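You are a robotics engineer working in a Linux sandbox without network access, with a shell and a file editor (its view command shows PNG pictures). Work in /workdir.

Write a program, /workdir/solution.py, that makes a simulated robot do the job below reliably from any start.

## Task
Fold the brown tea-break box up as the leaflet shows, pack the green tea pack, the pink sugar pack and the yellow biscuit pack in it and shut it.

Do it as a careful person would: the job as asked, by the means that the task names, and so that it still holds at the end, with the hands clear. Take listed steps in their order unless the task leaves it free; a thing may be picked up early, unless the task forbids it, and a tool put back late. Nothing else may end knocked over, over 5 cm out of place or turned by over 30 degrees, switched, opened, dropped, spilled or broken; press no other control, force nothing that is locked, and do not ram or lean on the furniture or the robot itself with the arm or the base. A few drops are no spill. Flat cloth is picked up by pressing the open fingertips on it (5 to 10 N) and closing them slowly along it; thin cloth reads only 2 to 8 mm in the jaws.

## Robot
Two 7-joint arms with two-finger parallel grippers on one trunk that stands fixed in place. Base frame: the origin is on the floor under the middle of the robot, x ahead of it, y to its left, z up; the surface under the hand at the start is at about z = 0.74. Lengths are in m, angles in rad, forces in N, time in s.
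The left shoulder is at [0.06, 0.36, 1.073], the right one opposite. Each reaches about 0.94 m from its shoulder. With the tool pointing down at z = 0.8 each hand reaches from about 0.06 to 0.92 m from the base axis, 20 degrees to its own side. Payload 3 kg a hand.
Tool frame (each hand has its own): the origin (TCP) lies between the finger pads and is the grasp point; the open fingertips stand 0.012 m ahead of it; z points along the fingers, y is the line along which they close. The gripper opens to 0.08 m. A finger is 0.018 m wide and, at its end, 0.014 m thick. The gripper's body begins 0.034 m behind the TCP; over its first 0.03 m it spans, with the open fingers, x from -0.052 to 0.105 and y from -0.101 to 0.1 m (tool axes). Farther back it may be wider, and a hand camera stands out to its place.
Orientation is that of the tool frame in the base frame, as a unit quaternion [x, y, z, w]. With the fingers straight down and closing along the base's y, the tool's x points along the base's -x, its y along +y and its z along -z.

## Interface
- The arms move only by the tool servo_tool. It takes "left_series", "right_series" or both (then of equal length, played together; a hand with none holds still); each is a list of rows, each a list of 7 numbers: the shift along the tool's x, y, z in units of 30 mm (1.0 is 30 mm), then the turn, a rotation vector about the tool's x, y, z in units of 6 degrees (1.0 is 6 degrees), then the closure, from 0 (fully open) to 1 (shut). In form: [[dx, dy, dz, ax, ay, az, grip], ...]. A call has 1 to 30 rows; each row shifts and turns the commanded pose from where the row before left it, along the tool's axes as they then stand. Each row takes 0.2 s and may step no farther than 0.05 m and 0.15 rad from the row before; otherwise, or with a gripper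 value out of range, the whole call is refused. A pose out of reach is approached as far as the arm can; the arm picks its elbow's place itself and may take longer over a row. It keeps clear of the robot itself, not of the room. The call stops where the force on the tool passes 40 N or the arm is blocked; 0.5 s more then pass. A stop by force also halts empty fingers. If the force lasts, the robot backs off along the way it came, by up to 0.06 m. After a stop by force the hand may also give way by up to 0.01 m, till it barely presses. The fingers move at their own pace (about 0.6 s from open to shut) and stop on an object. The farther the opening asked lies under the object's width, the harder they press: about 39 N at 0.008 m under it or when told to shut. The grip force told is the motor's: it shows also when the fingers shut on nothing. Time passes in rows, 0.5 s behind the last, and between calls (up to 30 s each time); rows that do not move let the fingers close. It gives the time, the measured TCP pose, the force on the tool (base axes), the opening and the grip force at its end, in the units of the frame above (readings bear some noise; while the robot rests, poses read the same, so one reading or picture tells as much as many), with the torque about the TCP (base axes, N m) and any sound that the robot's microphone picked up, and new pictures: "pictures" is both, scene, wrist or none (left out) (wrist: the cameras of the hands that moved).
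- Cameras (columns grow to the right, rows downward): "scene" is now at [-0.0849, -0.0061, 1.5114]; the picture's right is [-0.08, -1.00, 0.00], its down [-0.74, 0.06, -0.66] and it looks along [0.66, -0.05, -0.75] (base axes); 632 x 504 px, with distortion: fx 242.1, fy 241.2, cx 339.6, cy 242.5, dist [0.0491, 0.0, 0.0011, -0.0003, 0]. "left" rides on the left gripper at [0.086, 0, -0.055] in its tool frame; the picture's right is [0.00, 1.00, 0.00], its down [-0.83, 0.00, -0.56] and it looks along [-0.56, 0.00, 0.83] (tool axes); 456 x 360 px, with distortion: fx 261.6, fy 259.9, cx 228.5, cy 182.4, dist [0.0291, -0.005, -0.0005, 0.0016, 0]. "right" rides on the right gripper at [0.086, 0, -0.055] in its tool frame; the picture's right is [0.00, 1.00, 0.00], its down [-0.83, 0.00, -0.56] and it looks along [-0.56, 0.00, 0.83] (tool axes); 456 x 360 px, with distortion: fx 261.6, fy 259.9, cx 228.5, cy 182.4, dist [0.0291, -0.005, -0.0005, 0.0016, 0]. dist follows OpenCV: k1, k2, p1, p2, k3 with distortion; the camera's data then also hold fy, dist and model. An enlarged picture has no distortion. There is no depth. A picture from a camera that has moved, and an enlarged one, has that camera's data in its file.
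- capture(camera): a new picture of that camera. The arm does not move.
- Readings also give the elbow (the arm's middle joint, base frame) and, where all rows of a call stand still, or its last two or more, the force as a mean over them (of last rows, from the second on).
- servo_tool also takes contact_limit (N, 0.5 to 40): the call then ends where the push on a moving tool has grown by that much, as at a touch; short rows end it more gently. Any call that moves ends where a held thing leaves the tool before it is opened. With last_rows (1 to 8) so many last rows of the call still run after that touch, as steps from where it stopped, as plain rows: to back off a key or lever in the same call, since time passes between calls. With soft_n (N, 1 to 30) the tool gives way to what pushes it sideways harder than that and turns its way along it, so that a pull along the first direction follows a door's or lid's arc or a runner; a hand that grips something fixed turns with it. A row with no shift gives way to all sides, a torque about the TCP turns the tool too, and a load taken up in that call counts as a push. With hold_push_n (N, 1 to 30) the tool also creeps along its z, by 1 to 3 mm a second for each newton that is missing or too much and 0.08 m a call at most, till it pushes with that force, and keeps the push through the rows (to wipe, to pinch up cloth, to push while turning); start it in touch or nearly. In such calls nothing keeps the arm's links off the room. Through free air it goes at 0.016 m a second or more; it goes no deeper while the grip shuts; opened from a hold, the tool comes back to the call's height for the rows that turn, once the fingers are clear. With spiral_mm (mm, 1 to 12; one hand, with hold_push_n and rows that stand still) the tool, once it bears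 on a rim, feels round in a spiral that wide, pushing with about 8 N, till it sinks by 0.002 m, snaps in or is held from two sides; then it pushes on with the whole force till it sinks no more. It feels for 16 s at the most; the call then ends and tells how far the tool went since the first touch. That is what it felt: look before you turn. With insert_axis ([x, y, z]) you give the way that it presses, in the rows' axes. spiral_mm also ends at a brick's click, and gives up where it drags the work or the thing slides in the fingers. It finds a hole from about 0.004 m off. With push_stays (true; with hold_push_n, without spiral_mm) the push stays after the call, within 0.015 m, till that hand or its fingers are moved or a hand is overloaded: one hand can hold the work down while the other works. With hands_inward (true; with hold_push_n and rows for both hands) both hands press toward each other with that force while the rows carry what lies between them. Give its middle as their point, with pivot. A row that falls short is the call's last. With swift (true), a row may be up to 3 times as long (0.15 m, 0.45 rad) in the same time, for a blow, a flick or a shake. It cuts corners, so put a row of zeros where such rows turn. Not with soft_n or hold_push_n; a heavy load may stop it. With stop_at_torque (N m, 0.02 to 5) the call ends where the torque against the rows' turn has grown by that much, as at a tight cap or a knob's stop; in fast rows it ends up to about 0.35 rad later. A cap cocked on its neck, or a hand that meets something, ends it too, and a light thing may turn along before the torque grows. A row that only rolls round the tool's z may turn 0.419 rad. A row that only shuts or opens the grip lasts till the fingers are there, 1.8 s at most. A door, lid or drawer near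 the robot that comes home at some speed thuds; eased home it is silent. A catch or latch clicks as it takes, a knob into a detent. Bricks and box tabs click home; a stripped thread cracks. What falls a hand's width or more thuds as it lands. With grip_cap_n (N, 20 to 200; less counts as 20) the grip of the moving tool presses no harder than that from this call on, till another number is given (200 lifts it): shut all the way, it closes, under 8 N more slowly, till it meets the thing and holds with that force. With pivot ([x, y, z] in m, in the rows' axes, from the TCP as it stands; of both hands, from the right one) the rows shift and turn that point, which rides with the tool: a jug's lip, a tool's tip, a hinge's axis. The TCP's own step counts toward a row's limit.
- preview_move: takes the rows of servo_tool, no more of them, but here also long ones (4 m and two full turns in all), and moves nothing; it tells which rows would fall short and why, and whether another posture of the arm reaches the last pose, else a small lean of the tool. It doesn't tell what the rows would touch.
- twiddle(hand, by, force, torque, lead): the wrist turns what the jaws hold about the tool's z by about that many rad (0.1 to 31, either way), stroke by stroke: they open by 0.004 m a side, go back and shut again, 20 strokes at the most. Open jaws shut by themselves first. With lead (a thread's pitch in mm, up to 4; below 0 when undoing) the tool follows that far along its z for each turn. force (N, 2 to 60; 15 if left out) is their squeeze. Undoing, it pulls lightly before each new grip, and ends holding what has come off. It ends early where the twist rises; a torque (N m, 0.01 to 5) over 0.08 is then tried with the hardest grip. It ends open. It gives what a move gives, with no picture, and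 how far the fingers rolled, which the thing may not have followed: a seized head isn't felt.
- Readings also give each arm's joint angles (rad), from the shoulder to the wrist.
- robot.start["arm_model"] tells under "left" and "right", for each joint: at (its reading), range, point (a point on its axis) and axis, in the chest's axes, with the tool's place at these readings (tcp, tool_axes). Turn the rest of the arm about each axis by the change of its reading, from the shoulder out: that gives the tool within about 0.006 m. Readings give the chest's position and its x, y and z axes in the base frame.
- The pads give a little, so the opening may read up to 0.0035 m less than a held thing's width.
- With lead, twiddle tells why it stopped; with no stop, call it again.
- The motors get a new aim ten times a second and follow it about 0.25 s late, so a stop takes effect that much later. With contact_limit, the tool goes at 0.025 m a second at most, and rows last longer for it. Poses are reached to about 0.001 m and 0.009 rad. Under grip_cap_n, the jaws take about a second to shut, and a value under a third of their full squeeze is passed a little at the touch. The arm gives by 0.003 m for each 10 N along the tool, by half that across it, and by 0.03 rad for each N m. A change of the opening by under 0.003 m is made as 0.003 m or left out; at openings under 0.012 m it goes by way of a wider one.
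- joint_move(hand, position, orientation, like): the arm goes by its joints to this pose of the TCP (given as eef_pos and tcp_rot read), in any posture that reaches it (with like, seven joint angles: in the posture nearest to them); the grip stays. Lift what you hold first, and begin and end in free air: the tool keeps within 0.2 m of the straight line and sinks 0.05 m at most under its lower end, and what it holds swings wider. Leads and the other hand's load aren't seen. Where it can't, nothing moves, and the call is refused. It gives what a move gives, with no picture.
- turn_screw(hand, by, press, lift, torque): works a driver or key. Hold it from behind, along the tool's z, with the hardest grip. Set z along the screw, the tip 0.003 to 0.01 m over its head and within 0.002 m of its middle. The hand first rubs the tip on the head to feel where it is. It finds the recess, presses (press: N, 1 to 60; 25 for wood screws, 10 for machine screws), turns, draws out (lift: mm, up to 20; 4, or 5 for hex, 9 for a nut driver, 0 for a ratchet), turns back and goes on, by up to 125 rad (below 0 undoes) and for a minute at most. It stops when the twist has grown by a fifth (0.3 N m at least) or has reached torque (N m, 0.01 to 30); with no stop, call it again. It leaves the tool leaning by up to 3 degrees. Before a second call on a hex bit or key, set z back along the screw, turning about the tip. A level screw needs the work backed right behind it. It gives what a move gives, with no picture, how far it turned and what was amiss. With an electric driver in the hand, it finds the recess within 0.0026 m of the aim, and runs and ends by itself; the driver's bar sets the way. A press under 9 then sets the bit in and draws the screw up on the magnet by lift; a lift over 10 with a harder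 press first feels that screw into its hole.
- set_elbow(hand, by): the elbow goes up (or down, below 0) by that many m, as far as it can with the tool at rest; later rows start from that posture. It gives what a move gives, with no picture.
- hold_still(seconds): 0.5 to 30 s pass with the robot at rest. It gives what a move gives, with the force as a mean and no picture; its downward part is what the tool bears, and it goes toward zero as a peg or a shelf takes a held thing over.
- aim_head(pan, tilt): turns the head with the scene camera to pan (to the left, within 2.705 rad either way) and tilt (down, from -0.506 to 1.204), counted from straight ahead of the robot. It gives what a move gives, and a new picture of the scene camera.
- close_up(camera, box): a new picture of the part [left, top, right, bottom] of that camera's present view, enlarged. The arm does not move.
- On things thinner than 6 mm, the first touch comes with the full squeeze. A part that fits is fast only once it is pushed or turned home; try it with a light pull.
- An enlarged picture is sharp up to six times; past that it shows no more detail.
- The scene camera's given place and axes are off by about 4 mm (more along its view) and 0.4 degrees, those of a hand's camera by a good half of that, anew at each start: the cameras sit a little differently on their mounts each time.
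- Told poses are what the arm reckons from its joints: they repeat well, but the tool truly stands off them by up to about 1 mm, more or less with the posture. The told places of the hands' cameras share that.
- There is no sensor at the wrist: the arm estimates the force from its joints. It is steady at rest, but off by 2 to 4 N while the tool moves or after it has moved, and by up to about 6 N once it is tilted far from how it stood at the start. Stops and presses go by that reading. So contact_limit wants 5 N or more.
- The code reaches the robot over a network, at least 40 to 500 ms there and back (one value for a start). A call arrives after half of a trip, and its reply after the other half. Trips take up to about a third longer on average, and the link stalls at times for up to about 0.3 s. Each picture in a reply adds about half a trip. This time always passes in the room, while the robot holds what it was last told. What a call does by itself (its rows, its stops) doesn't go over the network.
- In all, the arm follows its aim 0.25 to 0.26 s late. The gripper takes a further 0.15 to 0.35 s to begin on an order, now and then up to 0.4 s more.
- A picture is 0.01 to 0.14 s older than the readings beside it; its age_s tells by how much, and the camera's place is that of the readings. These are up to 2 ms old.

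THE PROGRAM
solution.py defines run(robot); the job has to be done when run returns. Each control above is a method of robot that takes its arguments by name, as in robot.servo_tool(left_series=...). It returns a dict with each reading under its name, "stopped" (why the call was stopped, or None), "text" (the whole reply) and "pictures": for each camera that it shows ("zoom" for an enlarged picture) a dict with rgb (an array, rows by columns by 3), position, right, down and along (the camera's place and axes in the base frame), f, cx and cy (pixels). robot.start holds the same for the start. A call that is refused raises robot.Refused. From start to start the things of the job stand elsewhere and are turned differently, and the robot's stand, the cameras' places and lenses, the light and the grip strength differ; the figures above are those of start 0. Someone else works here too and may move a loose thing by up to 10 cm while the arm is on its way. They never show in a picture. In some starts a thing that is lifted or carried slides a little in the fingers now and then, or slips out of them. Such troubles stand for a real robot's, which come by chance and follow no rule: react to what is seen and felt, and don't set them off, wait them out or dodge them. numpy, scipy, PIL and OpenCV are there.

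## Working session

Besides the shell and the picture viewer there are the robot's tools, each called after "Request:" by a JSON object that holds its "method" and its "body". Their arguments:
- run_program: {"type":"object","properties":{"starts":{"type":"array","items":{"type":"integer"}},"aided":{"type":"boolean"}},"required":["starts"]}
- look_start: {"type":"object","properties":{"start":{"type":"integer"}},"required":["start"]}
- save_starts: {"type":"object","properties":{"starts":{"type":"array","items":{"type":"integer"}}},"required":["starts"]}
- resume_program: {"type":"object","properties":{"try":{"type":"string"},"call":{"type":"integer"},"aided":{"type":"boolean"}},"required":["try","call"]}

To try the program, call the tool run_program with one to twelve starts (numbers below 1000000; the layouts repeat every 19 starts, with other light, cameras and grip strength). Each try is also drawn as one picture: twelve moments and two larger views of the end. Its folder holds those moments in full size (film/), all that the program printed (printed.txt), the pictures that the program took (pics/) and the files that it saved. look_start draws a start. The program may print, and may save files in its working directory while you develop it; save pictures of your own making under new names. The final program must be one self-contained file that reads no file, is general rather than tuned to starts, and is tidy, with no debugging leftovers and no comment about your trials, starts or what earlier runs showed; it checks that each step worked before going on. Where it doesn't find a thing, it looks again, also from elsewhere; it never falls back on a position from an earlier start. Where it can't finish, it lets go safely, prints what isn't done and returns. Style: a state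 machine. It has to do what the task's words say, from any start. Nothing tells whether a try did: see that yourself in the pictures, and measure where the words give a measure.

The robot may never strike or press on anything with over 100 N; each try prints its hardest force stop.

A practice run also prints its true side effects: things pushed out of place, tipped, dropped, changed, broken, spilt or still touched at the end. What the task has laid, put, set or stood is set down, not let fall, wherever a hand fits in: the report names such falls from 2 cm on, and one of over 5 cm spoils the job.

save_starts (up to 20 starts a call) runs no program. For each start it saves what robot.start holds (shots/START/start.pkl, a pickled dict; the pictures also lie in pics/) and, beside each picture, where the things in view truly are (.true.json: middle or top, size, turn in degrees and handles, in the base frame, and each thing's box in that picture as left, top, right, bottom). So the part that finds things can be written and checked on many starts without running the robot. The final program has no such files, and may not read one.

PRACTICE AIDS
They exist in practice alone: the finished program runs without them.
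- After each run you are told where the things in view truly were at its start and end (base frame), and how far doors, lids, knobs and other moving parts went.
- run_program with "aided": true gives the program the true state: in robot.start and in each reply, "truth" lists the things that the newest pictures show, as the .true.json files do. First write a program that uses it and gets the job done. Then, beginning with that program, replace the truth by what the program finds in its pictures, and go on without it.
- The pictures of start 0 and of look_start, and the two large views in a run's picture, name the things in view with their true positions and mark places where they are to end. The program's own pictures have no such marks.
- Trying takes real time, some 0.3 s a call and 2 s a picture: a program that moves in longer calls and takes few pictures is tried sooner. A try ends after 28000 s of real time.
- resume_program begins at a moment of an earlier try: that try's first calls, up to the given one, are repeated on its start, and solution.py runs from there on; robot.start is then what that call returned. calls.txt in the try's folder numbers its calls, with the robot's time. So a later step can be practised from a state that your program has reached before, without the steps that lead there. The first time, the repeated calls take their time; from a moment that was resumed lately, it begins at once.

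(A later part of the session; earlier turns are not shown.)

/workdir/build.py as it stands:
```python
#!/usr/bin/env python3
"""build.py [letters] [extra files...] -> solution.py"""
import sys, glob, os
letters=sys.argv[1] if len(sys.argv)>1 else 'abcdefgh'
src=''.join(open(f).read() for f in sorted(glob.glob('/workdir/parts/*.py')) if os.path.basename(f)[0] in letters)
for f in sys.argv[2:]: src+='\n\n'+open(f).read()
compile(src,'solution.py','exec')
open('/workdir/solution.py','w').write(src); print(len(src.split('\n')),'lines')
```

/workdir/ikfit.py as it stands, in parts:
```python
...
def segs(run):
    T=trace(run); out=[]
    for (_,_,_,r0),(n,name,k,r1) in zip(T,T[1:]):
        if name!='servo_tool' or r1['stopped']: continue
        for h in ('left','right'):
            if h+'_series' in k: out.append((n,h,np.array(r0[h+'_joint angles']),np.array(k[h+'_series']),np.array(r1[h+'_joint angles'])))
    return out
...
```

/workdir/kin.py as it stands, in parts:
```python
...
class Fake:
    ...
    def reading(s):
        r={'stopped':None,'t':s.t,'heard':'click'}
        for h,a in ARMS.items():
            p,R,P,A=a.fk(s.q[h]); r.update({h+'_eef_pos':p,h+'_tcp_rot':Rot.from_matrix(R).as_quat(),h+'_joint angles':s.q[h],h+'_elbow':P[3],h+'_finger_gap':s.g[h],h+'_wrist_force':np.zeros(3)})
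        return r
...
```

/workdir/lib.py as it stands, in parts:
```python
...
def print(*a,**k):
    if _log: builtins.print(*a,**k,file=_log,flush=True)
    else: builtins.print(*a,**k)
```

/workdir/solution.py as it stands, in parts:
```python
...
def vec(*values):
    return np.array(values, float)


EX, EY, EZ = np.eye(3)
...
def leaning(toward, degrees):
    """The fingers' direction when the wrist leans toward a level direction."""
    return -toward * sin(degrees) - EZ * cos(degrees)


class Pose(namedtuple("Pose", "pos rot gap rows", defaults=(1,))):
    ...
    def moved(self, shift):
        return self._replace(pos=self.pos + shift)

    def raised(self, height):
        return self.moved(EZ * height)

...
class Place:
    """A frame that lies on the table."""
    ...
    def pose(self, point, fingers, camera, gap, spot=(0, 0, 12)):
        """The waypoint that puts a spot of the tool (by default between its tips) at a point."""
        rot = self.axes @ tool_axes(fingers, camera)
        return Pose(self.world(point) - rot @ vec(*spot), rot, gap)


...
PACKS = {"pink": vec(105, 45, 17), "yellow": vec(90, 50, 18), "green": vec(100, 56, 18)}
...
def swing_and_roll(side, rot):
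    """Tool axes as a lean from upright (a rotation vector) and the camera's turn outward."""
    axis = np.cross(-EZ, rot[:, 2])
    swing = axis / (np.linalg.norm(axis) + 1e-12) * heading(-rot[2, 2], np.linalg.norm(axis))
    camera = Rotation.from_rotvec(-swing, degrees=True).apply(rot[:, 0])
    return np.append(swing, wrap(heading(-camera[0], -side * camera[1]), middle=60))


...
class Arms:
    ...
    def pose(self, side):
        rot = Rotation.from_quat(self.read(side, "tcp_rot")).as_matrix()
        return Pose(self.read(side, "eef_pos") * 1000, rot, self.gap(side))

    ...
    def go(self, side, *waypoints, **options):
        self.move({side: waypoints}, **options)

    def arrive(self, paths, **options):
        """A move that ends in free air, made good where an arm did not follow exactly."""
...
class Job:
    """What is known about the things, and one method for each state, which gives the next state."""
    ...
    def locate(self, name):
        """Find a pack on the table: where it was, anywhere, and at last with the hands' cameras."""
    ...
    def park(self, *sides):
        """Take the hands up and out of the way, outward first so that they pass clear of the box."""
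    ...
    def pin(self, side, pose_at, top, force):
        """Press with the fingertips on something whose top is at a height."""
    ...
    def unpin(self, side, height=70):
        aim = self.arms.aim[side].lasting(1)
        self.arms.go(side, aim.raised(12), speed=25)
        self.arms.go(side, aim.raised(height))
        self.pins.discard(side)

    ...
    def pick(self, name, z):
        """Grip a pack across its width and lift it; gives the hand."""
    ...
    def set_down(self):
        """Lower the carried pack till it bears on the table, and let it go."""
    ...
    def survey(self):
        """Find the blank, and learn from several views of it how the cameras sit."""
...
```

```bash
cd /workdir && cat > /tmp/probe.py <<'E'
_ss=sliding_stroke
def sliding_stroke(side,name,place,*rooms):
    s=_ss(side,name,place,*rooms)
    print(name,place.origin.round(),round(place.yaw),s and (swing_and_roll(side,s[0].rot).round(),s[1].round()))
    return s
def run(robot):
    job=Job(robot); job.survey(); arms=job.arms
    place=job.locate('green'); side=-1
    press=Place(*place.origin[:2],0,place.origin[2]).pose((0,0,PACKS['green'][2]),leaning(-EX,22),-EX,20,(9,0,12))
    arms.arrive({side:[press.raised(100),press.raised(25)]},speed=140)
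    job.pin(side,press.raised,0,-13*EZ)
    arms.go(side,arms.aim[side].moved(vec(85,20,0)),speed=30)
    job.unpin(side,100); job.park(side)
    job.pick('green',9); print('picked',arms.pose(side).pos, arms.reading['left_joint angles'])
    job.set_down(); job.park()
E
./build.py abcde /tmp/probe.py; grep -h "stopped" runs/09[0-7]*/log.txt runs/11[0-4]*/log.txt 2>/dev/null | grep -c "40 N"; for f in runs/094*/log.txt runs/114*/log.txt; do for n in $(grep "stopped.*40 N" $f | grep -o "^ *\[[0-9]*\]" | tr -d ' []'); do grep -h "^   \[$n\]" $(dirname $f)/moves.txt | cut -c1-150; done; done
```

```text
1924 lines
4
```

Request:
{"method": "resume_program", "body": {"try": "122_start173", "call": 0}}

```text
refused: call: 1 to 448 in that try
```

Request:
{"method": "run_program", "body": {"starts": [2], "aided": true}}

```text
start 2: the program ran to its end; ended at 94 s after 51 calls; force stops 0; side effects: none; picture: runs/125_start2/film.png
truly, at the start (base frame, m): brown tea-break box middle [0.526, -0.035, 0.741], turned 116.0 degrees; green tea pack middle [0.789, 0.237, 0.749], turned 81.0 degrees; brown tea-break box inside top [0.522, -0.037, 0.743], turned 116.0 degrees; pink sugar pack middle [0.643, -0.342, 0.748], turned 58.0 degrees; yellow biscuit pack middle [0.472, -0.311, 0.749], turned 63.0 degrees; brown tea-break box right front ear middle [0.551, 0.117, 0.741], turned to -0.0 degrees (shut 90.0, open 0.0); brown tea-break box front wall middle [0.607, 0.004, 0.741], turned to 0.0 degrees (shut 90.0, open 0.0); brown tea-break box left lid wing middle [0.414, -0.217, 0.741], turned to 0.0 degrees (shut 90.0, open 0.0); brown tea-break box left back ear middle [0.5, -0.187, 0.741], turned to 0.0 degrees (shut 90.0, open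 0.0); brown tea-break box right outer wall middle [0.467, 0.087, 0.741], turned to -0.0 degrees (shut 90.0, open 0.0); brown tea-break box right wall top middle [0.451, 0.118, 0.741], turned to 0.0 degrees (shut 90.0, open 0.0); brown tea-break box left inner wall middle [0.615, -0.219, 0.741], turned to 0.0 degrees (shut 90.0, open 0.0); brown tea-break box right inner wall middle [0.437, 0.149, 0.741], turned to 0.0 degrees (shut 90.0, open 0.0); brown tea-break box left front ear middle [0.661, -0.11, 0.741], turned to -0.0 degrees (shut 90.0, open 0.0); brown tea-break box left wall top middle [0.6, -0.188, 0.741], turned to 0.0 degrees (shut 90.0, open 0.0); brown tea-break box left outer wall middle [0.584, -0.156, 0.741], turned to -0.0 degrees (shut 90.0, open 0.0)
truly, at the end (base frame, m): brown tea-break box middle [0.526, -0.035, 0.741], turned 116.0 degrees; green tea pack middle [0.783, 0.201, 0.749], turned 81.0 degrees; brown tea-break box inside top [0.522, -0.037, 0.743], turned 116.0 degrees; pink sugar pack middle [0.643, -0.342, 0.748], turned 58.0 degrees; yellow biscuit pack middle [0.472, -0.311, 0.749], turned 63.0 degrees; thumb nut middle [0.575, 0.42, 0.747], turned -90.0 degrees; thumb nut middle [0.575, 0.5, 0.747], turned -90.0 degrees; cup sign middle [0.666, 0.415, 0.795], turned -90.0 degrees; brown tea-break box left lid wing middle [0.414, -0.217, 0.741], turned to 0.0 degrees (shut 90.0, open 0.0); brown tea-break box left back ear middle [0.5, -0.187, 0.741], turned to 0.0 degrees (shut 90.0, open 0.0); strainer middle [0.665, 0.515, 0.752], turned -90.0 degrees; brown tea-break box left inner wall middle [0.615, -0.219, 0.741], turned to 0.0 degrees (shut 90.0, open 0.0); brown tea-break box right inner wall middle [0.437,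 0.149, 0.741], turned to 0.0 degrees (shut 90.0, open 0.0); brown tea-break box left wall top middle [0.6, -0.188, 0.741], turned to 0.0 degrees (shut 90.0, open 0.0); brown tea-break box left outer wall middle [0.584, -0.156, 0.741], turned to -0.0 degrees (shut 90.0, open 0.0); brown tea-break box right wall top middle [0.451, 0.118, 0.741], turned to 0.0 degrees (shut 90.0, open 0.0)
truly, parts that move: brown tea-break box right front ear turns from 90 (shut) to 0 (open) degrees: -0 at the start, -0 to -0 on the way, -0 at the end; brown tea-break box front wall turns from 90 (shut) to 0 (open) degrees: 0 at the start, 0 to 0 on the way, 0 at the end; brown tea-break box left lid wing turns from 90 (shut) to 0 (open) degrees: 0 at the start, 0 to 0 on the way, 0 at the end; brown tea-break box left back ear turns from 90 (shut) to 0 (open) degrees: 0 at the start, 0 to 0 on the way, 0 at the end; brown tea-break box right outer wall turns from 90 (shut) to 0 (open) degrees: -0 at the start, -0 to -0 on the way, -0 at the end; brown tea-break box right wall top turns from 90 (shut) to 0 (open) degrees: 0 at the start, 0 to 0 on the way, 0 at the end; brown tea-break box left inner wall turns from 90 (shut) to 0 (open) degrees: 0 at the start, 0 to 0 on the way, 0 at the end; brown tea-break box right inner wall turns from 90 (shut) to 0 (open) degrees: 0 at the start, 0 to 0 on the way, 0 at the end
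green [877. 257. 740.] 82 (array([  0., -22.,   0.,   0.]), array([-95., -55.,   0.]))
green [783. 203. 740.] 82 None
picked [784.7 212.3 789.8] [-0.089, 1.019, 0.405, 1.3, -0.436, 0.911, -1.309]
```

```bash
cd /workdir && grep -H -A1 "stopped.*40 N" runs/09[0-7]*/log.txt runs/1[01]*/log.txt 2>/dev/null | cut -c1-210 | head -30
```

```text
runs/090_start33/log.txt:   [55] stopped stopped in row 2 (right hand): the force on the tool passed its limit at 40 N (the readings are from after the
runs/090_start33/log.txt:  [55] TROUBLE Stopped stopped in row 2 (right hand): the force on the tool passed its limit at 40 N (the readings are from after the stop); the commanded pose is now the me @ step:1720
runs/090_start33/log.txt-    truth (418,55,-85,0)
--
runs/102_start129/log.txt:   [72] stopped stopped in row 4 (left hand): the force on the tool passed its limit at 40 N (the readings are from after the 
runs/102_start129/log.txt:  [72] TROUBLE Stopped stopped in row 4 (left hand): the force on the tool passed its limit at 40 N (the readings are from after the stop); the commanded pose is now the mea @ step:177
runs/102_start129/log.txt-    truth (461,6,-99,0)
--
runs/107_start141/log.txt:   [304] stopped stopped in row 3 (right hand): the force on the tool passed its limit at 40 N (the readings are from after the
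runs/107_start141/log.txt-1 340 -600 -90 10 j (2.71,2.13,0.50,-0.36) elbow (0.28,-0.16,1.22) lag (0.6,0.3) t=545
runs/107_start141/log.txt:   [308] stopped stopped in row 4 (right hand): the force on the tool passed its limit at 40 N (the readings are from after the
runs/107_start141/log.txt-1 420 -600 -90 0 j (2.58,-1.05,0.07,2.08) elbow (0.25,-0.39,1.34) lag (0.3,0.1) t=557
--
runs/107_start141/log.txt:   [390] stopped stopped in row 19 (left hand): the force on the tool passed its limit at 40 N (the readings are from after the
runs/107_start141/log.txt:-1 600 420 -90 0 TROUBLE stopped in row 19 (left hand): the force on the tool passed its limit at 40 N (the readings are from (2.21,-0.69,0.70,2.07) (0.24,0.38,1.34)
runs/107_start141/log.txt:   [394] stopped stopped in row 19 (left hand): the force on the tool passed its limit at 40 N (the readings are from after the
runs/107_start141/log.txt:-1 600 420 -90 10 TROUBLE stopped in row 19 (left hand): the force on the tool passed its limit at 40 N (the readings are from (2.33,0.68,0.40,1.20) (0.23,0.16,1.27)
runs/107_start141/log.txt--1 800 420 -90 0 j (1.27,-0.72,0.99,1.96) elbow (0.37,0.40,1.17) lag (1.1,0.3) t=787
runs/107_start141/log.txt:   [402] stopped stopped in row 19 (left hand): the force on the tool passed its limit at 40 N (the readings are from after the
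runs/107_start141/log.txt:-1 800 420 -90 10 TROUBLE stopped in row 19 (left hand): the force on the tool passed its limit at 40 N (the readings are from (1.46,-0.68,0.72,2.06) (0.36,0.38,1.20)
runs/107_start141/log.txt--1 450 190 90 0 j (2.56,1.18,0.30,-2.29) elbow (0.23,0.31,1.35) lag (0.9,0.1) t=808
--
runs/108_start141/log.txt:   [445] stopped stopped in row 17 (right hand): the force on the tool passed its limit at 40 N (the readings are from after th
runs/108_start141/log.txt:TROUBLE stopped in row 17 (right hand): the force on the tool passed its limit at 40 N (the readings are from after the stop); the commanded pose is now the measured one
runs/108_start141/log.txt:   [450] stopped stopped in row 16 (right hand): the force on the tool passed its limit at 40 N (the readings are from after th
runs/108_start141/log.txt:setup TROUBLE stopped in row 16 (right hand): the force on the tool passed its limit at 40 N (the readings are from after the stop); the commanded pose is now the measured one
runs/108_start141/log.txt-   [451] stopped stopped in row 3 (right hand): the force on the tool passed its limit at 49 N (the readings are from after the
runs/108_start141/log.txt:   [461] stopped stopped in row 17 (right hand): the force on the tool passed its limit at 40 N (the readings are from after th
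runs/108_start141/log.txt:TROUBLE stopped in row 17 (right hand): the force on the tool passed its limit at 40 N (the readings are from after the stop); the commanded pose is now the measured one
--
```

```bash
cd /workdir && ./build.py abcde && python3 - <<'E'
import numpy as np
def calls(r):
    L=[l.split() for l in open(f'runs/{r}/calls.txt')]
    t=[0]+[float(l[1]) for l in L]
    return [(int(l[0]),round(t[i+1]-t[i],1),l[3]) for i,l in enumerate(L)]
for r in ['115_start159','115_start154','115_start155','115_start158','115_start160','122_start174','122_start172','124_start166']:
    C=calls(r); segs=[];cur=[]
    for c in C:
        if c[2]=='servo_tool': cur.append(c)
        else:
            if len(cur)>=18 and cur[0][0]>130: segs.append(cur)
            cur=[]
    print(r)
    for s in segs:
        base=min(c[1] for c in s)
        print('  ',s[0][0],len(s),' '.join(f'{c[1]:.1f}' for c in s[-22:]))
E
```

```text
1907 lines
115_start159
   206 34 2.3 4.5 1.4 1.3 1.0 0.8 0.9 0.8 0.8 1.6 4.2 1.4 1.3 1.0 0.8 2.3 1.8 1.8 1.7 0.9 3.4 1.2
   257 18 2.5 1.2 1.1 2.2 4.0 1.1 1.4 2.5 2.3 3.9 2.3 1.2 0.8 3.1 1.8 1.9 1.6 0.8
115_start154
   206 28 1.2 1.0 2.6 4.3 1.2 1.7 2.7 2.6 4.9 1.7 1.5 1.2 1.1 1.0 1.2 3.4 2.1 2.0 1.9 1.1 3.9 1.2
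   251 21 2.0 1.5 1.2 1.1 2.5 4.2 1.2 1.7 2.3 2.5 4.1 1.6 1.6 1.2 1.1 1.2 2.9 2.1 2.0 2.0 1.1
115_start155
   197 23 1.4 1.1 1.7 0.9 2.3 4.2 1.1 1.5 2.1 2.3 4.7 1.5 1.3 1.0 1.0 2.7 1.9 1.9 1.7 0.9 3.7 1.4
   237 23 1.3 1.3 0.9 0.9 0.9 2.4 4.1 1.1 1.6 2.5 2.3 3.7 1.5 1.3 1.1 1.0 1.0 2.8 1.9 1.9 1.7 0.9
115_start158
   166 29 1.0 1.0 2.4 4.2 1.1 1.6 2.7 2.4 5.2 1.6 1.4 1.1 1.0 1.0 1.1 2.6 1.9 2.0 1.9 1.0 3.6 1.2
   212 22 1.9 1.3 1.2 1.0 0.9 0.9 2.4 4.1 1.2 1.6 2.1 2.4 4.1 1.6 1.4 1.1 1.0 2.7 2.0 2.0 1.8 0.9
115_start160
   193 28 1.0 1.2 0.9 2.4 4.2 1.1 1.6 2.2 2.4 9.6 1.7 1.3 1.2 1.0 1.2 2.8 2.0 2.0 1.8 1.2 3.6 1.2
   238 20 2.0 1.4 1.2 1.0 2.4 4.2 1.1 1.6 2.7 2.4 4.5 2.0 1.4 1.1 1.0 2.8 2.1 2.0 1.8 1.1
122_start174
   197 30 1.0 2.3 4.1 1.2 1.5 2.6 2.4 4.6 1.5 1.3 1.2 0.9 1.1 2.8 1.9 1.9 1.8 0.9 2.3 1.1 2.6 1.3
   244 21 2.6 1.3 1.3 0.9 2.3 4.2 1.1 1.5 2.2 2.3 4.3 1.6 1.3 1.1 1.0 1.1 2.3 1.9 2.0 1.7 0.9
122_start172
   290 34 1.4 2.0 2.2 2.3 1.3 3.5 1.4 1.2 1.0 0.8 0.8 0.8 1.0 2.2 2.5 1.8 1.6 0.8 2.0 1.0 2.4 1.0
   341 21 2.4 1.2 1.0 0.8 0.8 2.2 4.0 1.0 1.4 2.0 2.2 3.6 1.4 1.2 1.0 0.8 2.8 1.8 1.8 1.8 0.7
124_start166
   206 30 1.0 2.4 4.2 1.2 1.7 3.0 2.4 5.6 1.6 1.5 1.2 1.0 1.2 2.7 2.0 2.1 1.8 1.0 2.5 1.2 2.6 1.3
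   253 25 1.0 1.0 1.1 2.4 4.2 1.2 1.6 2.8 2.4 4.2 1.6 1.5 1.2 1.0 1.0 1.0 1.2 2.5 2.0 2.1 2.5 1.8
```

```bash
cd /workdir && ./build.py abcde && cp solution.py versions/v5.py && ./build.py abcde devtail.py && cat cfg.py
```

```text
1907 lines
2033 lines
RETRY=4
FROM=[]
```

Request:
{"method": "run_program", "body": {"starts": [175,176,177,178,179,180,181,182,183,184,185,186]}}

```text
start 175: the program ran to its end; ended at 839 s after 486 calls; force stops 4, the hardest at 40 N; side effects: none; picture: runs/126_start175/film.png
truly, at the start (base frame, m): brown tea-break box middle [0.442, -0.062, 0.741], turned -64.0 degrees; green tea pack middle [0.605, 0.24, 0.749], turned 82.0 degrees; brown tea-break box inside top [0.446, -0.061, 0.743], turned -64.0 degrees; pink sugar pack middle [0.526, -0.414, 0.748], turned 31.0 degrees; yellow biscuit pack middle [0.403, -0.355, 0.749], turned -42.0 degrees; brown tea-break box right inner wall middle [0.531, -0.246, 0.741], turned to 0.0 degrees (shut 90.0, open 0.0); brown tea-break box right wall top middle [0.516, -0.216, 0.741], turned to 0.0 degrees (shut 90.0, open 0.0); brown tea-break box right front ear middle [0.416, -0.215, 0.741], turned to -0.0 degrees (shut 90.0, open 0.0); brown tea-break box right outer wall middle [0.501, -0.184, 0.741], turned to -0.0 degrees (shut 90.0, open 0.0); brown tea-break box lid middle [0.604, 0.015, 0.741], turned to -0.0 degrees (shut 90.0, open 0.0); brown tea-break box back wall middle [0.524, -0.023, 0.741], turned to -0.0 degrees (shut 90.0, open 0.0); brown tea-break box left lid wing middle [0.554, 0.12, 0.741], turned to 0.0 degrees (shut 90.0, open 0.0); brown tea-break box left back ear middle [0.468, 0.09, 0.741], turned to 0.0 degrees (shut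 90.0, open 0.0); brown tea-break box tuck flap middle [0.681, 0.052, 0.741], turned to -0.0 degrees (shut 90.0, open 0.0); brown tea-break box right lid wing middle [0.654, -0.088, 0.741], turned to 0.0 degrees (shut 90.0, open 0.0); brown tea-break box left outer wall middle [0.384, 0.059, 0.741], turned to -0.0 degrees (shut 90.0, open 0.0)
truly, at the end (base frame, m): brown tea-break box middle [0.528, 0.001, 0.741], turned -90.0 degrees; thumb nut middle [0.525, 0.47, 0.747], turned -90.0 degrees; cup sign middle [0.616, 0.465, 0.795], turned -90.0 degrees; thumb nut middle [0.525, 0.55, 0.747], turned -90.0 degrees; strainer middle [0.615, 0.565, 0.752], turned -90.0 degrees; drain funnel middle [0.715, 0.465, 0.778], turned -90.0 degrees; brown tea-break box left wall top middle [0.527, 0.101, 0.805], turned to 87.0 degrees (shut 90.0, open 0.0); brown tea-break box right wall top middle [0.528, -0.1, 0.805], turned to 82.8 degrees (shut 90.0, open 0.0); drain bottle middle [0.715, 0.565, 0.8], turned -90.0 degrees; brown tea-break box left outer wall middle [0.527, 0.104, 0.773], turned to 89.6 degrees (shut 90.0, open 0.0); brown tea-break box right outer wall middle [0.528, -0.103, 0.773], turned to 89.6 degrees (shut 90.0, open 0.0); brown tea-break box left inner wall middle [0.527, 0.097, 0.774], turned to 92.3 degrees (shut 90.0, open 0.0); brown tea-break box left lid wing middle [0.528, 0.093, 0.779], turned to 89.1 degrees (shut 90.0, open 0.0); brown tea-break box right inner wall middle [0.528, -0.096, 0.774], turned to 96.5 degrees (shut 90.0, open 0.0); brown tea-break box right lid wing middle [0.529, -0.092, 0.779], turned to 89.1 degrees (shut 90.0, open 0.0); brown tea-break box lid middle [0.528, 0.001, 0.802], turned to 91.5 degrees (shut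 90.0, open 0.0)
truly, parts that move: brown tea-break box right inner wall turns from 90 (shut) to 0 (open) degrees: 0 at the start, 0 to 109.4 on the way, 96.5 at the end; brown tea-break box right wall top turns from 90 (shut) to 0 (open) degrees: 0 at the start, 0 to 98.7 on the way, 82.8 at the end; brown tea-break box right front ear turns from 90 (shut) to 0 (open) degrees: -0 at the start, -0 to 147.5 on the way, 89.5 at the end; brown tea-break box right outer wall turns from 90 (shut) to 0 (open) degrees: -0 at the start, -1.2 to 90.4 on the way, 89.6 at the end; brown tea-break box lid turns from 90 (shut) to 0 (open) degrees: -0 at the start, -26.6 to 91.5 on the way, 91.5 at the end; brown tea-break box back wall turns from 90 (shut) to 0 (open) degrees: -0 at the start, -0 to 161 on the way, 90.8 at the end; brown tea-break box left lid wing turns from 90 (shut) to 0 (open) degrees: 0 at the start, 0 to 140.8 on the way, 89.1 at the end; brown tea-break box left back ear turns from 90 (shut) to 0 (open) degrees: 0 at the start, -74 to 147.7 on the way, 89.5 at the end

start 176: the program ran to its end; ended at 817 s after 470 calls; force stops 0; side effects: none; picture: runs/126_start176/film.png
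truly, at the start (base frame, m): brown tea-break box middle [0.421, -0.01, 0.741], turned -57.0 degrees; green tea pack middle [0.688, 0.282, 0.749], turned 126.0 degrees; brown tea-break box inside top [0.425, -0.007, 0.743], turned -57.0 degrees; pink sugar pack middle [0.599, -0.285, 0.748], turned 155.0 degrees; yellow biscuit pack middle [0.361, -0.294, 0.749], turned -59.0 degrees; brown tea-break box right inner wall middle [0.532, -0.181, 0.741], turned to 0.0 degrees (shut 90.0, open 0.0); brown tea-break box left lid wing middle [0.51, 0.185, 0.741], turned to 0.0 degrees (shut 90.0, open 0.0); brown tea-break box right wall top middle [0.514, -0.152, 0.741], turned to 0.0 degrees (shut 90.0, open 0.0); brown tea-break box right front ear middle [0.415, -0.164, 0.741], turned to -0.0 degrees (shut 90.0, open 0.0); brown tea-break box left back ear middle [0.428, 0.145, 0.741], turned to 0.0 degrees (shut 90.0, open 0.0); brown tea-break box lid middle [0.572, 0.088, 0.741], turned to -0.0 degrees (shut 90.0, open 0.0); brown tea-break box right outer wall middle [0.495, -0.123, 0.741], turned to -0.0 degrees (shut 90.0, open 0.0); brown tea-break box back wall middle [0.497, 0.04, 0.741], turned to -0.0 degrees (shut 90.0, open 0.0); brown tea-break box tuck flap middle [0.644, 0.134, 0.741], turned to -0.0 degrees (shut 90.0, open 0.0); brown tea-break box left outer wall middle [0.348, 0.104, 0.741], turned to -0.0 degrees (shut 90.0, open 0.0); brown tea-break box left wall top middle [0.329, 0.133, 0.741], turned to 0.0 degrees (shut 90.0, open 0.0)
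truly, at the end (base frame, m): brown tea-break box middle [0.524, 0.001, 0.741], turned -91.0 degrees; thumb nut middle [0.525, 0.47, 0.747], turned -90.0 degrees; cup sign middle [0.616, 0.465, 0.795], turned -90.0 degrees; thumb nut middle [0.525, 0.55, 0.747], turned -90.0 degrees; strainer middle [0.615, 0.565, 0.752], turned -90.0 degrees; brown tea-break box left wall top middle [0.525, 0.101, 0.805], turned to 80.9 degrees (shut 90.0, open 0.0); brown tea-break box right wall top middle [0.523, -0.1, 0.805], turned to 80.8 degrees (shut 90.0, open 0.0); drain bottle middle [0.715, 0.565, 0.8], turned -90.0 degrees; brown tea-break box left front ear middle [0.492, 0.101, 0.772], turned to 89.5 degrees (shut 90.0, open 0.0); brown tea-break box right front ear middle [0.49, -0.099, 0.772], turned to 89.5 degrees (shut 90.0, open 0.0); brown tea-break box right outer wall middle [0.523, -0.103, 0.773], turned to 89.6 degrees (shut 90.0, open 0.0); brown tea-break box left outer wall middle [0.525, 0.104, 0.773], turned to 89.6 degrees (shut 90.0, open 0.0); brown tea-break box left inner wall middle [0.525, 0.097, 0.775], turned to 98.4 degrees (shut 90.0, open 0.0); brown tea-break box right inner wall middle [0.523, -0.096, 0.775], turned to 98.4 degrees (shut 90.0, open 0.0); brown tea-break box left lid wing middle [0.526, 0.093, 0.779], turned to 89.1 degrees (shut 90.0, open 0.0); brown tea-break box right lid wing middle [0.524, -0.092, 0.779], turned to 89.1 degrees (shut 90.0, open 0.0)
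truly, parts that move: brown tea-break box right inner wall turns from 90 (shut) to 0 (open) degrees: 0 at the start, 0 to 109.7 on the way, 98.4 at the end; brown tea-break box left lid wing turns from 90 (shut) to 0 (open) degrees: 0 at the start, 0 to 143.1 on the way, 89.1 at the end; brown tea-break box right wall top turns from 90 (shut) to 0 (open) degrees: 0 at the start, 0 to 99.2 on the way, 80.8 at the end; brown tea-break box right front ear turns from 90 (shut) to 0 (open) degrees: -0 at the start, -0 to 152.5 on the way, 89.5 at the end; brown tea-break box left back ear turns from 90 (shut) to 0 (open) degrees: 0 at the start, -74 to 144.2 on the way, 89.5 at the end; brown tea-break box lid turns from 90 (shut) to 0 (open) degrees: -0 at the start, -26.8 to 91.5 on the way, 91.5 at the end; brown tea-break box right outer wall turns from 90 (shut) to 0 (open) degrees: -0 at the start, -1.4 to 90.4 on the way, 89.6 at the end; brown tea-break box back wall turns from 90 (shut) to 0 (open) degrees: -0 at the start, -0 to 160.9 on the way, 90.8 at the end

start 177: the program ran to its end; ended at 793 s after 440 calls; force stops 3, the hardest at 40 N; side effects: none; picture: runs/126_start177/film.png
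truly, at the start (base frame, m): brown tea-break box middle [0.394, -0.004, 0.741], turned -85.0 degrees; green tea pack middle [0.71, 0.245, 0.749], turned -83.0 degrees; brown tea-break box inside top [0.398, -0.004, 0.743], turned -85.0 degrees; pink sugar pack middle [0.711, -0.276, 0.748], turned 158.0 degrees; yellow biscuit pack middle [0.508, -0.4, 0.749], turned 91.0 degrees; brown tea-break box left lid wing middle [0.563, 0.126, 0.741], turned to 0.0 degrees (shut 90.0, open 0.0); brown tea-break box tuck flap middle [0.657, 0.019, 0.741], turned to -0.0 degrees (shut 90.0, open 0.0); brown tea-break box lid middle [0.572, 0.011, 0.741], turned to -0.0 degrees (shut 90.0, open 0.0); box leaflet middle [0.866, 0.053, 0.873], turned -93.0 degrees; brown tea-break box right inner wall middle [0.412, -0.208, 0.741], turned to 0.0 degrees (shut 90.0, open 0.0); brown tea-break box left back ear middle [0.471, 0.129, 0.741], turned to 0.0 degrees (shut 90.0, open 0.0); brown tea-break box right wall top middle [0.409, -0.174, 0.741], turned to 0.0 degrees (shut 90.0, open 0.0); brown tea-break box back wall middle [0.484, 0.004, 0.741], turned to -0.0 degrees (shut 90.0, open 0.0); brown tea-break box right outer wall middle [0.405, -0.139, 0.741], turned to -0.0 degrees (shut 90.0, open 0.0); brown tea-break box right back ear middle [0.494, -0.122, 0.741], turned to 0.0 degrees (shut 90.0, open 0.0); brown tea-break box right lid wing middle [0.583, -0.103, 0.741], turned to 0.0 degrees (shut 90.0, open 0.0)
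truly, at the end (base frame, m): brown tea-break box middle [0.528, 0.001, 0.741], turned -91.0 degrees; thumb nut middle [0.525, 0.52, 0.747], turned -90.0 degrees; cup sign middle [0.616, 0.515, 0.795], turned -90.0 degrees; thumb nut middle [0.525, 0.6, 0.747], turned -90.0 degrees; brown tea-break box left wall top middle [0.529, 0.101, 0.805], turned to 81.8 degrees (shut 90.0, open 0.0); brown tea-break box right wall top middle [0.527, -0.099, 0.805], turned to 83.0 degrees (shut 90.0, open 0.0); strainer middle [0.615, 0.615, 0.752], turned -90.0 degrees; brown tea-break box left outer wall middle [0.529, 0.105, 0.773], turned to 89.6 degrees (shut 90.0, open 0.0); brown tea-break box right outer wall middle [0.527, -0.102, 0.773], turned to 89.6 degrees (shut 90.0, open 0.0); brown tea-break box left inner wall middle [0.529, 0.097, 0.774], turned to 97.5 degrees (shut 90.0, open 0.0); brown tea-break box right inner wall middle [0.527, -0.095, 0.774], turned to 96.3 degrees (shut 90.0, open 0.0); brown tea-break box left lid wing middle [0.53, 0.093, 0.779], turned to 89.1 degrees (shut 90.0, open 0.0); brown tea-break box right lid wing middle [0.528, -0.091, 0.779], turned to 89.1 degrees (shut 90.0, open 0.0); drain bottle middle [0.715, 0.615, 0.8], turned -90.0 degrees; brown tea-break box lid middle [0.529, 0.001, 0.802], turned to 91.5 degrees (shut 90.0, open 0.0); brown tea-break box front wall middle [0.469, 0.002, 0.773], turned to 89.3 degrees (shut 90.0, open 0.0)
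truly, parts that move: brown tea-break box left lid wing turns from 90 (shut) to 0 (open) degrees: 0 at the start, 0 to 141.1 on the way, 89.1 at the end; brown tea-break box tuck flap turns from 90 (shut) to 0 (open) degrees: -0 at the start, -0.1 to 118.6 on the way, 88.1 at the end; brown tea-break box lid turns from 90 (shut) to 0 (open) degrees: -0 at the start, -26.4 to 91.5 on the way, 91.5 at the end; brown tea-break box right inner wall turns from 90 (shut) to 0 (open) degrees: 0 at the start, 0 to 100.6 on the way, 96.3 at the end; brown tea-break box left back ear turns from 90 (shut) to 0 (open) degrees: 0 at the start, -68.1 to 146.4 on the way, 89.5 at the end; brown tea-break box right wall top turns from 90 (shut) to 0 (open) degrees: 0 at the start, 0 to 98.1 on the way, 83 at the end; brown tea-break box back wall turns from 90 (shut) to 0 (open) degrees: -0 at the start, -0 to 159.1 on the way, 90.8 at the end; brown tea-break box right outer wall turns from 90 (shut) to 0 (open) degrees: -0 at the start, -1.4 to 90.4 on the way, 89.6 at the end

start 178: the program ran to its end; ended at 881 s after 505 calls; force stops 2, the hardest at 40 N; side effects: none; picture: runs/126_start178/film.png
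truly, at the start (base frame, m): brown tea-break box middle [0.403, -0.091, 0.741], turned -91.0 degrees; green tea pack middle [0.505, 0.258, 0.749], turned 9.0 degrees; brown tea-break box inside top [0.407, -0.091, 0.743], turned -91.0 degrees; pink sugar pack middle [0.535, -0.33, 0.748], turned -87.0 degrees; yellow biscuit pack middle [0.377, -0.51, 0.749], turned -22.0 degrees; brown tea-break box left lid wing middle [0.585, 0.022, 0.741], turned to 0.0 degrees (shut 90.0, open 0.0); brown tea-break box left back ear middle [0.494, 0.034, 0.741], turned to 0.0 degrees (shut 90.0, open 0.0); brown tea-break box lid middle [0.583, -0.094, 0.741], turned to -0.0 degrees (shut 90.0, open 0.0); brown tea-break box back wall middle [0.494, -0.092, 0.741], turned to -0.0 degrees (shut 90.0, open 0.0); brown tea-break box tuck flap middle [0.668, -0.095, 0.741], turned to -0.0 degrees (shut 90.0, open 0.0); brown tea-break box left outer wall middle [0.405, 0.044, 0.741], turned to -0.0 degrees (shut 90.0, open 0.0); box leaflet middle [0.808, -0.053, 0.873], turned -87.0 degrees; brown tea-break box left wall top middle [0.405, 0.079, 0.741], turned to 0.0 degrees (shut 90.0, open 0.0); brown tea-break box left inner wall middle [0.406, 0.113, 0.741], turned to 0.0 degrees (shut 90.0, open 0.0); brown tea-break box right inner wall middle [0.401, -0.295, 0.741], turned to 0.0 degrees (shut 90.0, open 0.0); brown tea-break box right lid wing middle [0.582, -0.209, 0.741], turned to 0.0 degrees (shut 90.0, open 0.0)
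truly, at the end (base frame, m): brown tea-break box middle [0.486, 0.0, 0.741], turned -90.0 degrees; cup sign middle [0.566, 0.415, 0.795], turned -90.0 degrees; thumb nut middle [0.475, 0.42, 0.747], turned -90.0 degrees; thumb nut middle [0.475, 0.5, 0.747], turned -90.0 degrees; strainer middle [0.565, 0.515, 0.752], turned -90.0 degrees; drain funnel middle [0.665, 0.415, 0.778], turned -90.0 degrees; drain bottle middle [0.665, 0.515, 0.8], turned -90.0 degrees; brown tea-break box left wall top middle [0.487, 0.1, 0.805], turned to 80.8 degrees (shut 90.0, open 0.0); brown tea-break box right wall top middle [0.486, -0.1, 0.805], turned to 82.8 degrees (shut 90.0, open 0.0); brown tea-break box left outer wall middle [0.487, 0.104, 0.773], turned to 89.6 degrees (shut 90.0, open 0.0); brown tea-break box right outer wall middle [0.486, -0.103, 0.773], turned to 89.6 degrees (shut 90.0, open 0.0); brown tea-break box left inner wall middle [0.487, 0.097, 0.775], turned to 98.4 degrees (shut 90.0, open 0.0); brown tea-break box right inner wall middle [0.486, -0.096, 0.774], turned to 96.5 degrees (shut 90.0, open 0.0); brown tea-break box left lid wing middle [0.488, 0.093, 0.779], turned to 89.1 degrees (shut 90.0, open 0.0); brown tea-break box right lid wing middle [0.487, -0.092, 0.779], turned to 89.1 degrees (shut 90.0, open 0.0); top plate middle [0.495, 0.75, 0.761], turned -90.0 degrees
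truly, parts that move: brown tea-break box left lid wing turns from 90 (shut) to 0 (open) degrees: 0 at the start, 0 to 141.1 on the way, 89.1 at the end; brown tea-break box left back ear turns from 90 (shut) to 0 (open) degrees: 0 at the start, -69.9 to 146.8 on the way, 89.5 at the end; brown tea-break box lid turns from 90 (shut) to 0 (open) degrees: -0 at the start, -26.1 to 91.5 on the way, 91.5 at the end; brown tea-break box back wall turns from 90 (shut) to 0 (open) degrees: -0 at the start, -0 to 159.7 on the way, 90.8 at the end; brown tea-break box tuck flap turns from 90 (shut) to 0 (open) degrees: -0 at the start, -1.4 to 119 on the way, 88.1 at the end; brown tea-break box left outer wall turns from 90 (shut) to 0 (open) degrees: -0 at the start, -1.3 to 90.4 on the way, 89.6 at the end; brown tea-break box left wall top turns from 90 (shut) to 0 (open) degrees: 0 at the start, -0.7 to 97.7 on the way, 80.8 at the end; brown tea-break box left inner wall turns from 90 (shut) to 0 (open) degrees: 0 at the start, -0.1 to 111.3 on the way, 98.4 at the end

start 179: the program ran to its end; ended at 1051 s after 465 calls; force stops 0; side effects: none; picture: runs/126_start179/film.png
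truly, at the start (base frame, m): brown tea-break box middle [0.397, -0.17, 0.741], turned -88.0 degrees; green tea pack middle [0.555, 0.179, 0.749], turned -20.0 degrees; brown tea-break box inside top [0.401, -0.17, 0.743], turned -88.0 degrees; pink sugar pack middle [0.61, -0.404, 0.748], turned -106.0 degrees; yellow biscuit pack middle [0.432, -0.49, 0.749], turned -113.0 degrees; brown tea-break box left back ear middle [0.481, -0.04, 0.741], turned to 0.0 degrees (shut 90.0, open 0.0); brown tea-break box left lid wing middle [0.572, -0.048, 0.741], turned to 0.0 degrees (shut 90.0, open 0.0); brown tea-break box left outer wall middle [0.391, -0.035, 0.741], turned to -0.0 degrees (shut 90.0, open 0.0); brown tea-break box left wall top middle [0.39, 0.0, 0.741], turned to 0.0 degrees (shut 90.0, open 0.0); brown tea-break box left inner wall middle [0.389, 0.034, 0.741], turned to 0.0 degrees (shut 90.0, open 0.0); brown tea-break box right inner wall middle [0.404, -0.374, 0.741], turned to 0.0 degrees (shut 90.0, open 0.0); brown tea-break box back wall middle [0.487, -0.166, 0.741], turned to -0.0 degrees (shut 90.0, open 0.0); brown tea-break box right wall top middle [0.403, -0.34, 0.741], turned to 0.0 degrees (shut 90.0, open 0.0); brown tea-break box lid middle [0.576, -0.163, 0.741], turned to -0.0 degrees (shut 90.0, open 0.0); brown tea-break box left front ear middle [0.302, -0.047, 0.741], turned to -0.0 degrees (shut 90.0, open 0.0); brown tea-break box right outer wall middle [0.402, -0.305, 0.741], turned to -0.0 degrees (shut 90.0, open 0.0)
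truly, at the end (base frame, m): brown tea-break box middle [0.511, -0.001, 0.741], turned -91.0 degrees; thumb nut middle [0.525, 0.42, 0.747], turned -90.0 degrees; cup sign middle [0.616, 0.415, 0.795], turned -90.0 degrees; thumb nut middle [0.525, 0.5, 0.747], turned -90.0 degrees; strainer middle [0.615, 0.515, 0.752], turned -90.0 degrees; drain funnel middle [0.715, 0.415, 0.778], turned -90.0 degrees; brown tea-break box right wall top middle [0.509, -0.101, 0.805], turned to 82.8 degrees (shut 90.0, open 0.0); brown tea-break box left wall top middle [0.513, 0.099, 0.805], turned to 82.4 degrees (shut 90.0, open 0.0); brown tea-break box right outer wall middle [0.509, -0.105, 0.773], turned to 89.6 degrees (shut 90.0, open 0.0); brown tea-break box left outer wall middle [0.513, 0.102, 0.773], turned to 89.6 degrees (shut 90.0, open 0.0); brown tea-break box right inner wall middle [0.509, -0.098, 0.774], turned to 96.5 degrees (shut 90.0, open 0.0); brown tea-break box right lid wing middle [0.51, -0.094, 0.779], turned to 89.1 degrees (shut 90.0, open 0.0); brown tea-break box left inner wall middle [0.513, 0.095, 0.774], turned to 96.9 degrees (shut 90.0, open 0.0); brown tea-break box left lid wing middle [0.514, 0.091, 0.779], turned to 89.1 degrees (shut 90.0, open 0.0); top plate middle [0.545, 0.75, 0.761], turned -90.0 degrees; brown tea-break box lid middle [0.512, -0.001, 0.802], turned to 91.5 degrees (shut 90.0, open 0.0)
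truly, parts that move: brown tea-break box left back ear turns from 90 (shut) to 0 (open) degrees: 0 at the start, -68.8 to 143.1 on the way, 89.5 at the end; brown tea-break box left lid wing turns from 90 (shut) to 0 (open) degrees: 0 at the start, 0 to 144 on the way, 89.1 at the end; brown tea-break box left outer wall turns from 90 (shut) to 0 (open) degrees: -0 at the start, -1.1 to 90.4 on the way, 89.6 at the end; brown tea-break box left wall top turns from 90 (shut) to 0 (open) degrees: 0 at the start, -0.6 to 97.9 on the way, 82.4 at the end; brown tea-break box left inner wall turns from 90 (shut) to 0 (open) degrees: 0 at the start, -0.2 to 110.3 on the way, 96.9 at the end; brown tea-break box right inner wall turns from 90 (shut) to 0 (open) degrees: 0 at the start, 0 to 105.3 on the way, 96.5 at the end; brown tea-break box back wall turns from 90 (shut) to 0 (open) degrees: -0 at the start, -0 to 159.3 on the way, 90.8 at the end; brown tea-break box right wall top turns from 90 (shut) to 0 (open) degrees: 0 at the start, 0 to 99.3 on the way, 82.8 at the end

start 180: the program ran to its end; ended at 776 s after 434 calls; force stops 0; side effects: none; picture: runs/126_start180/film.png
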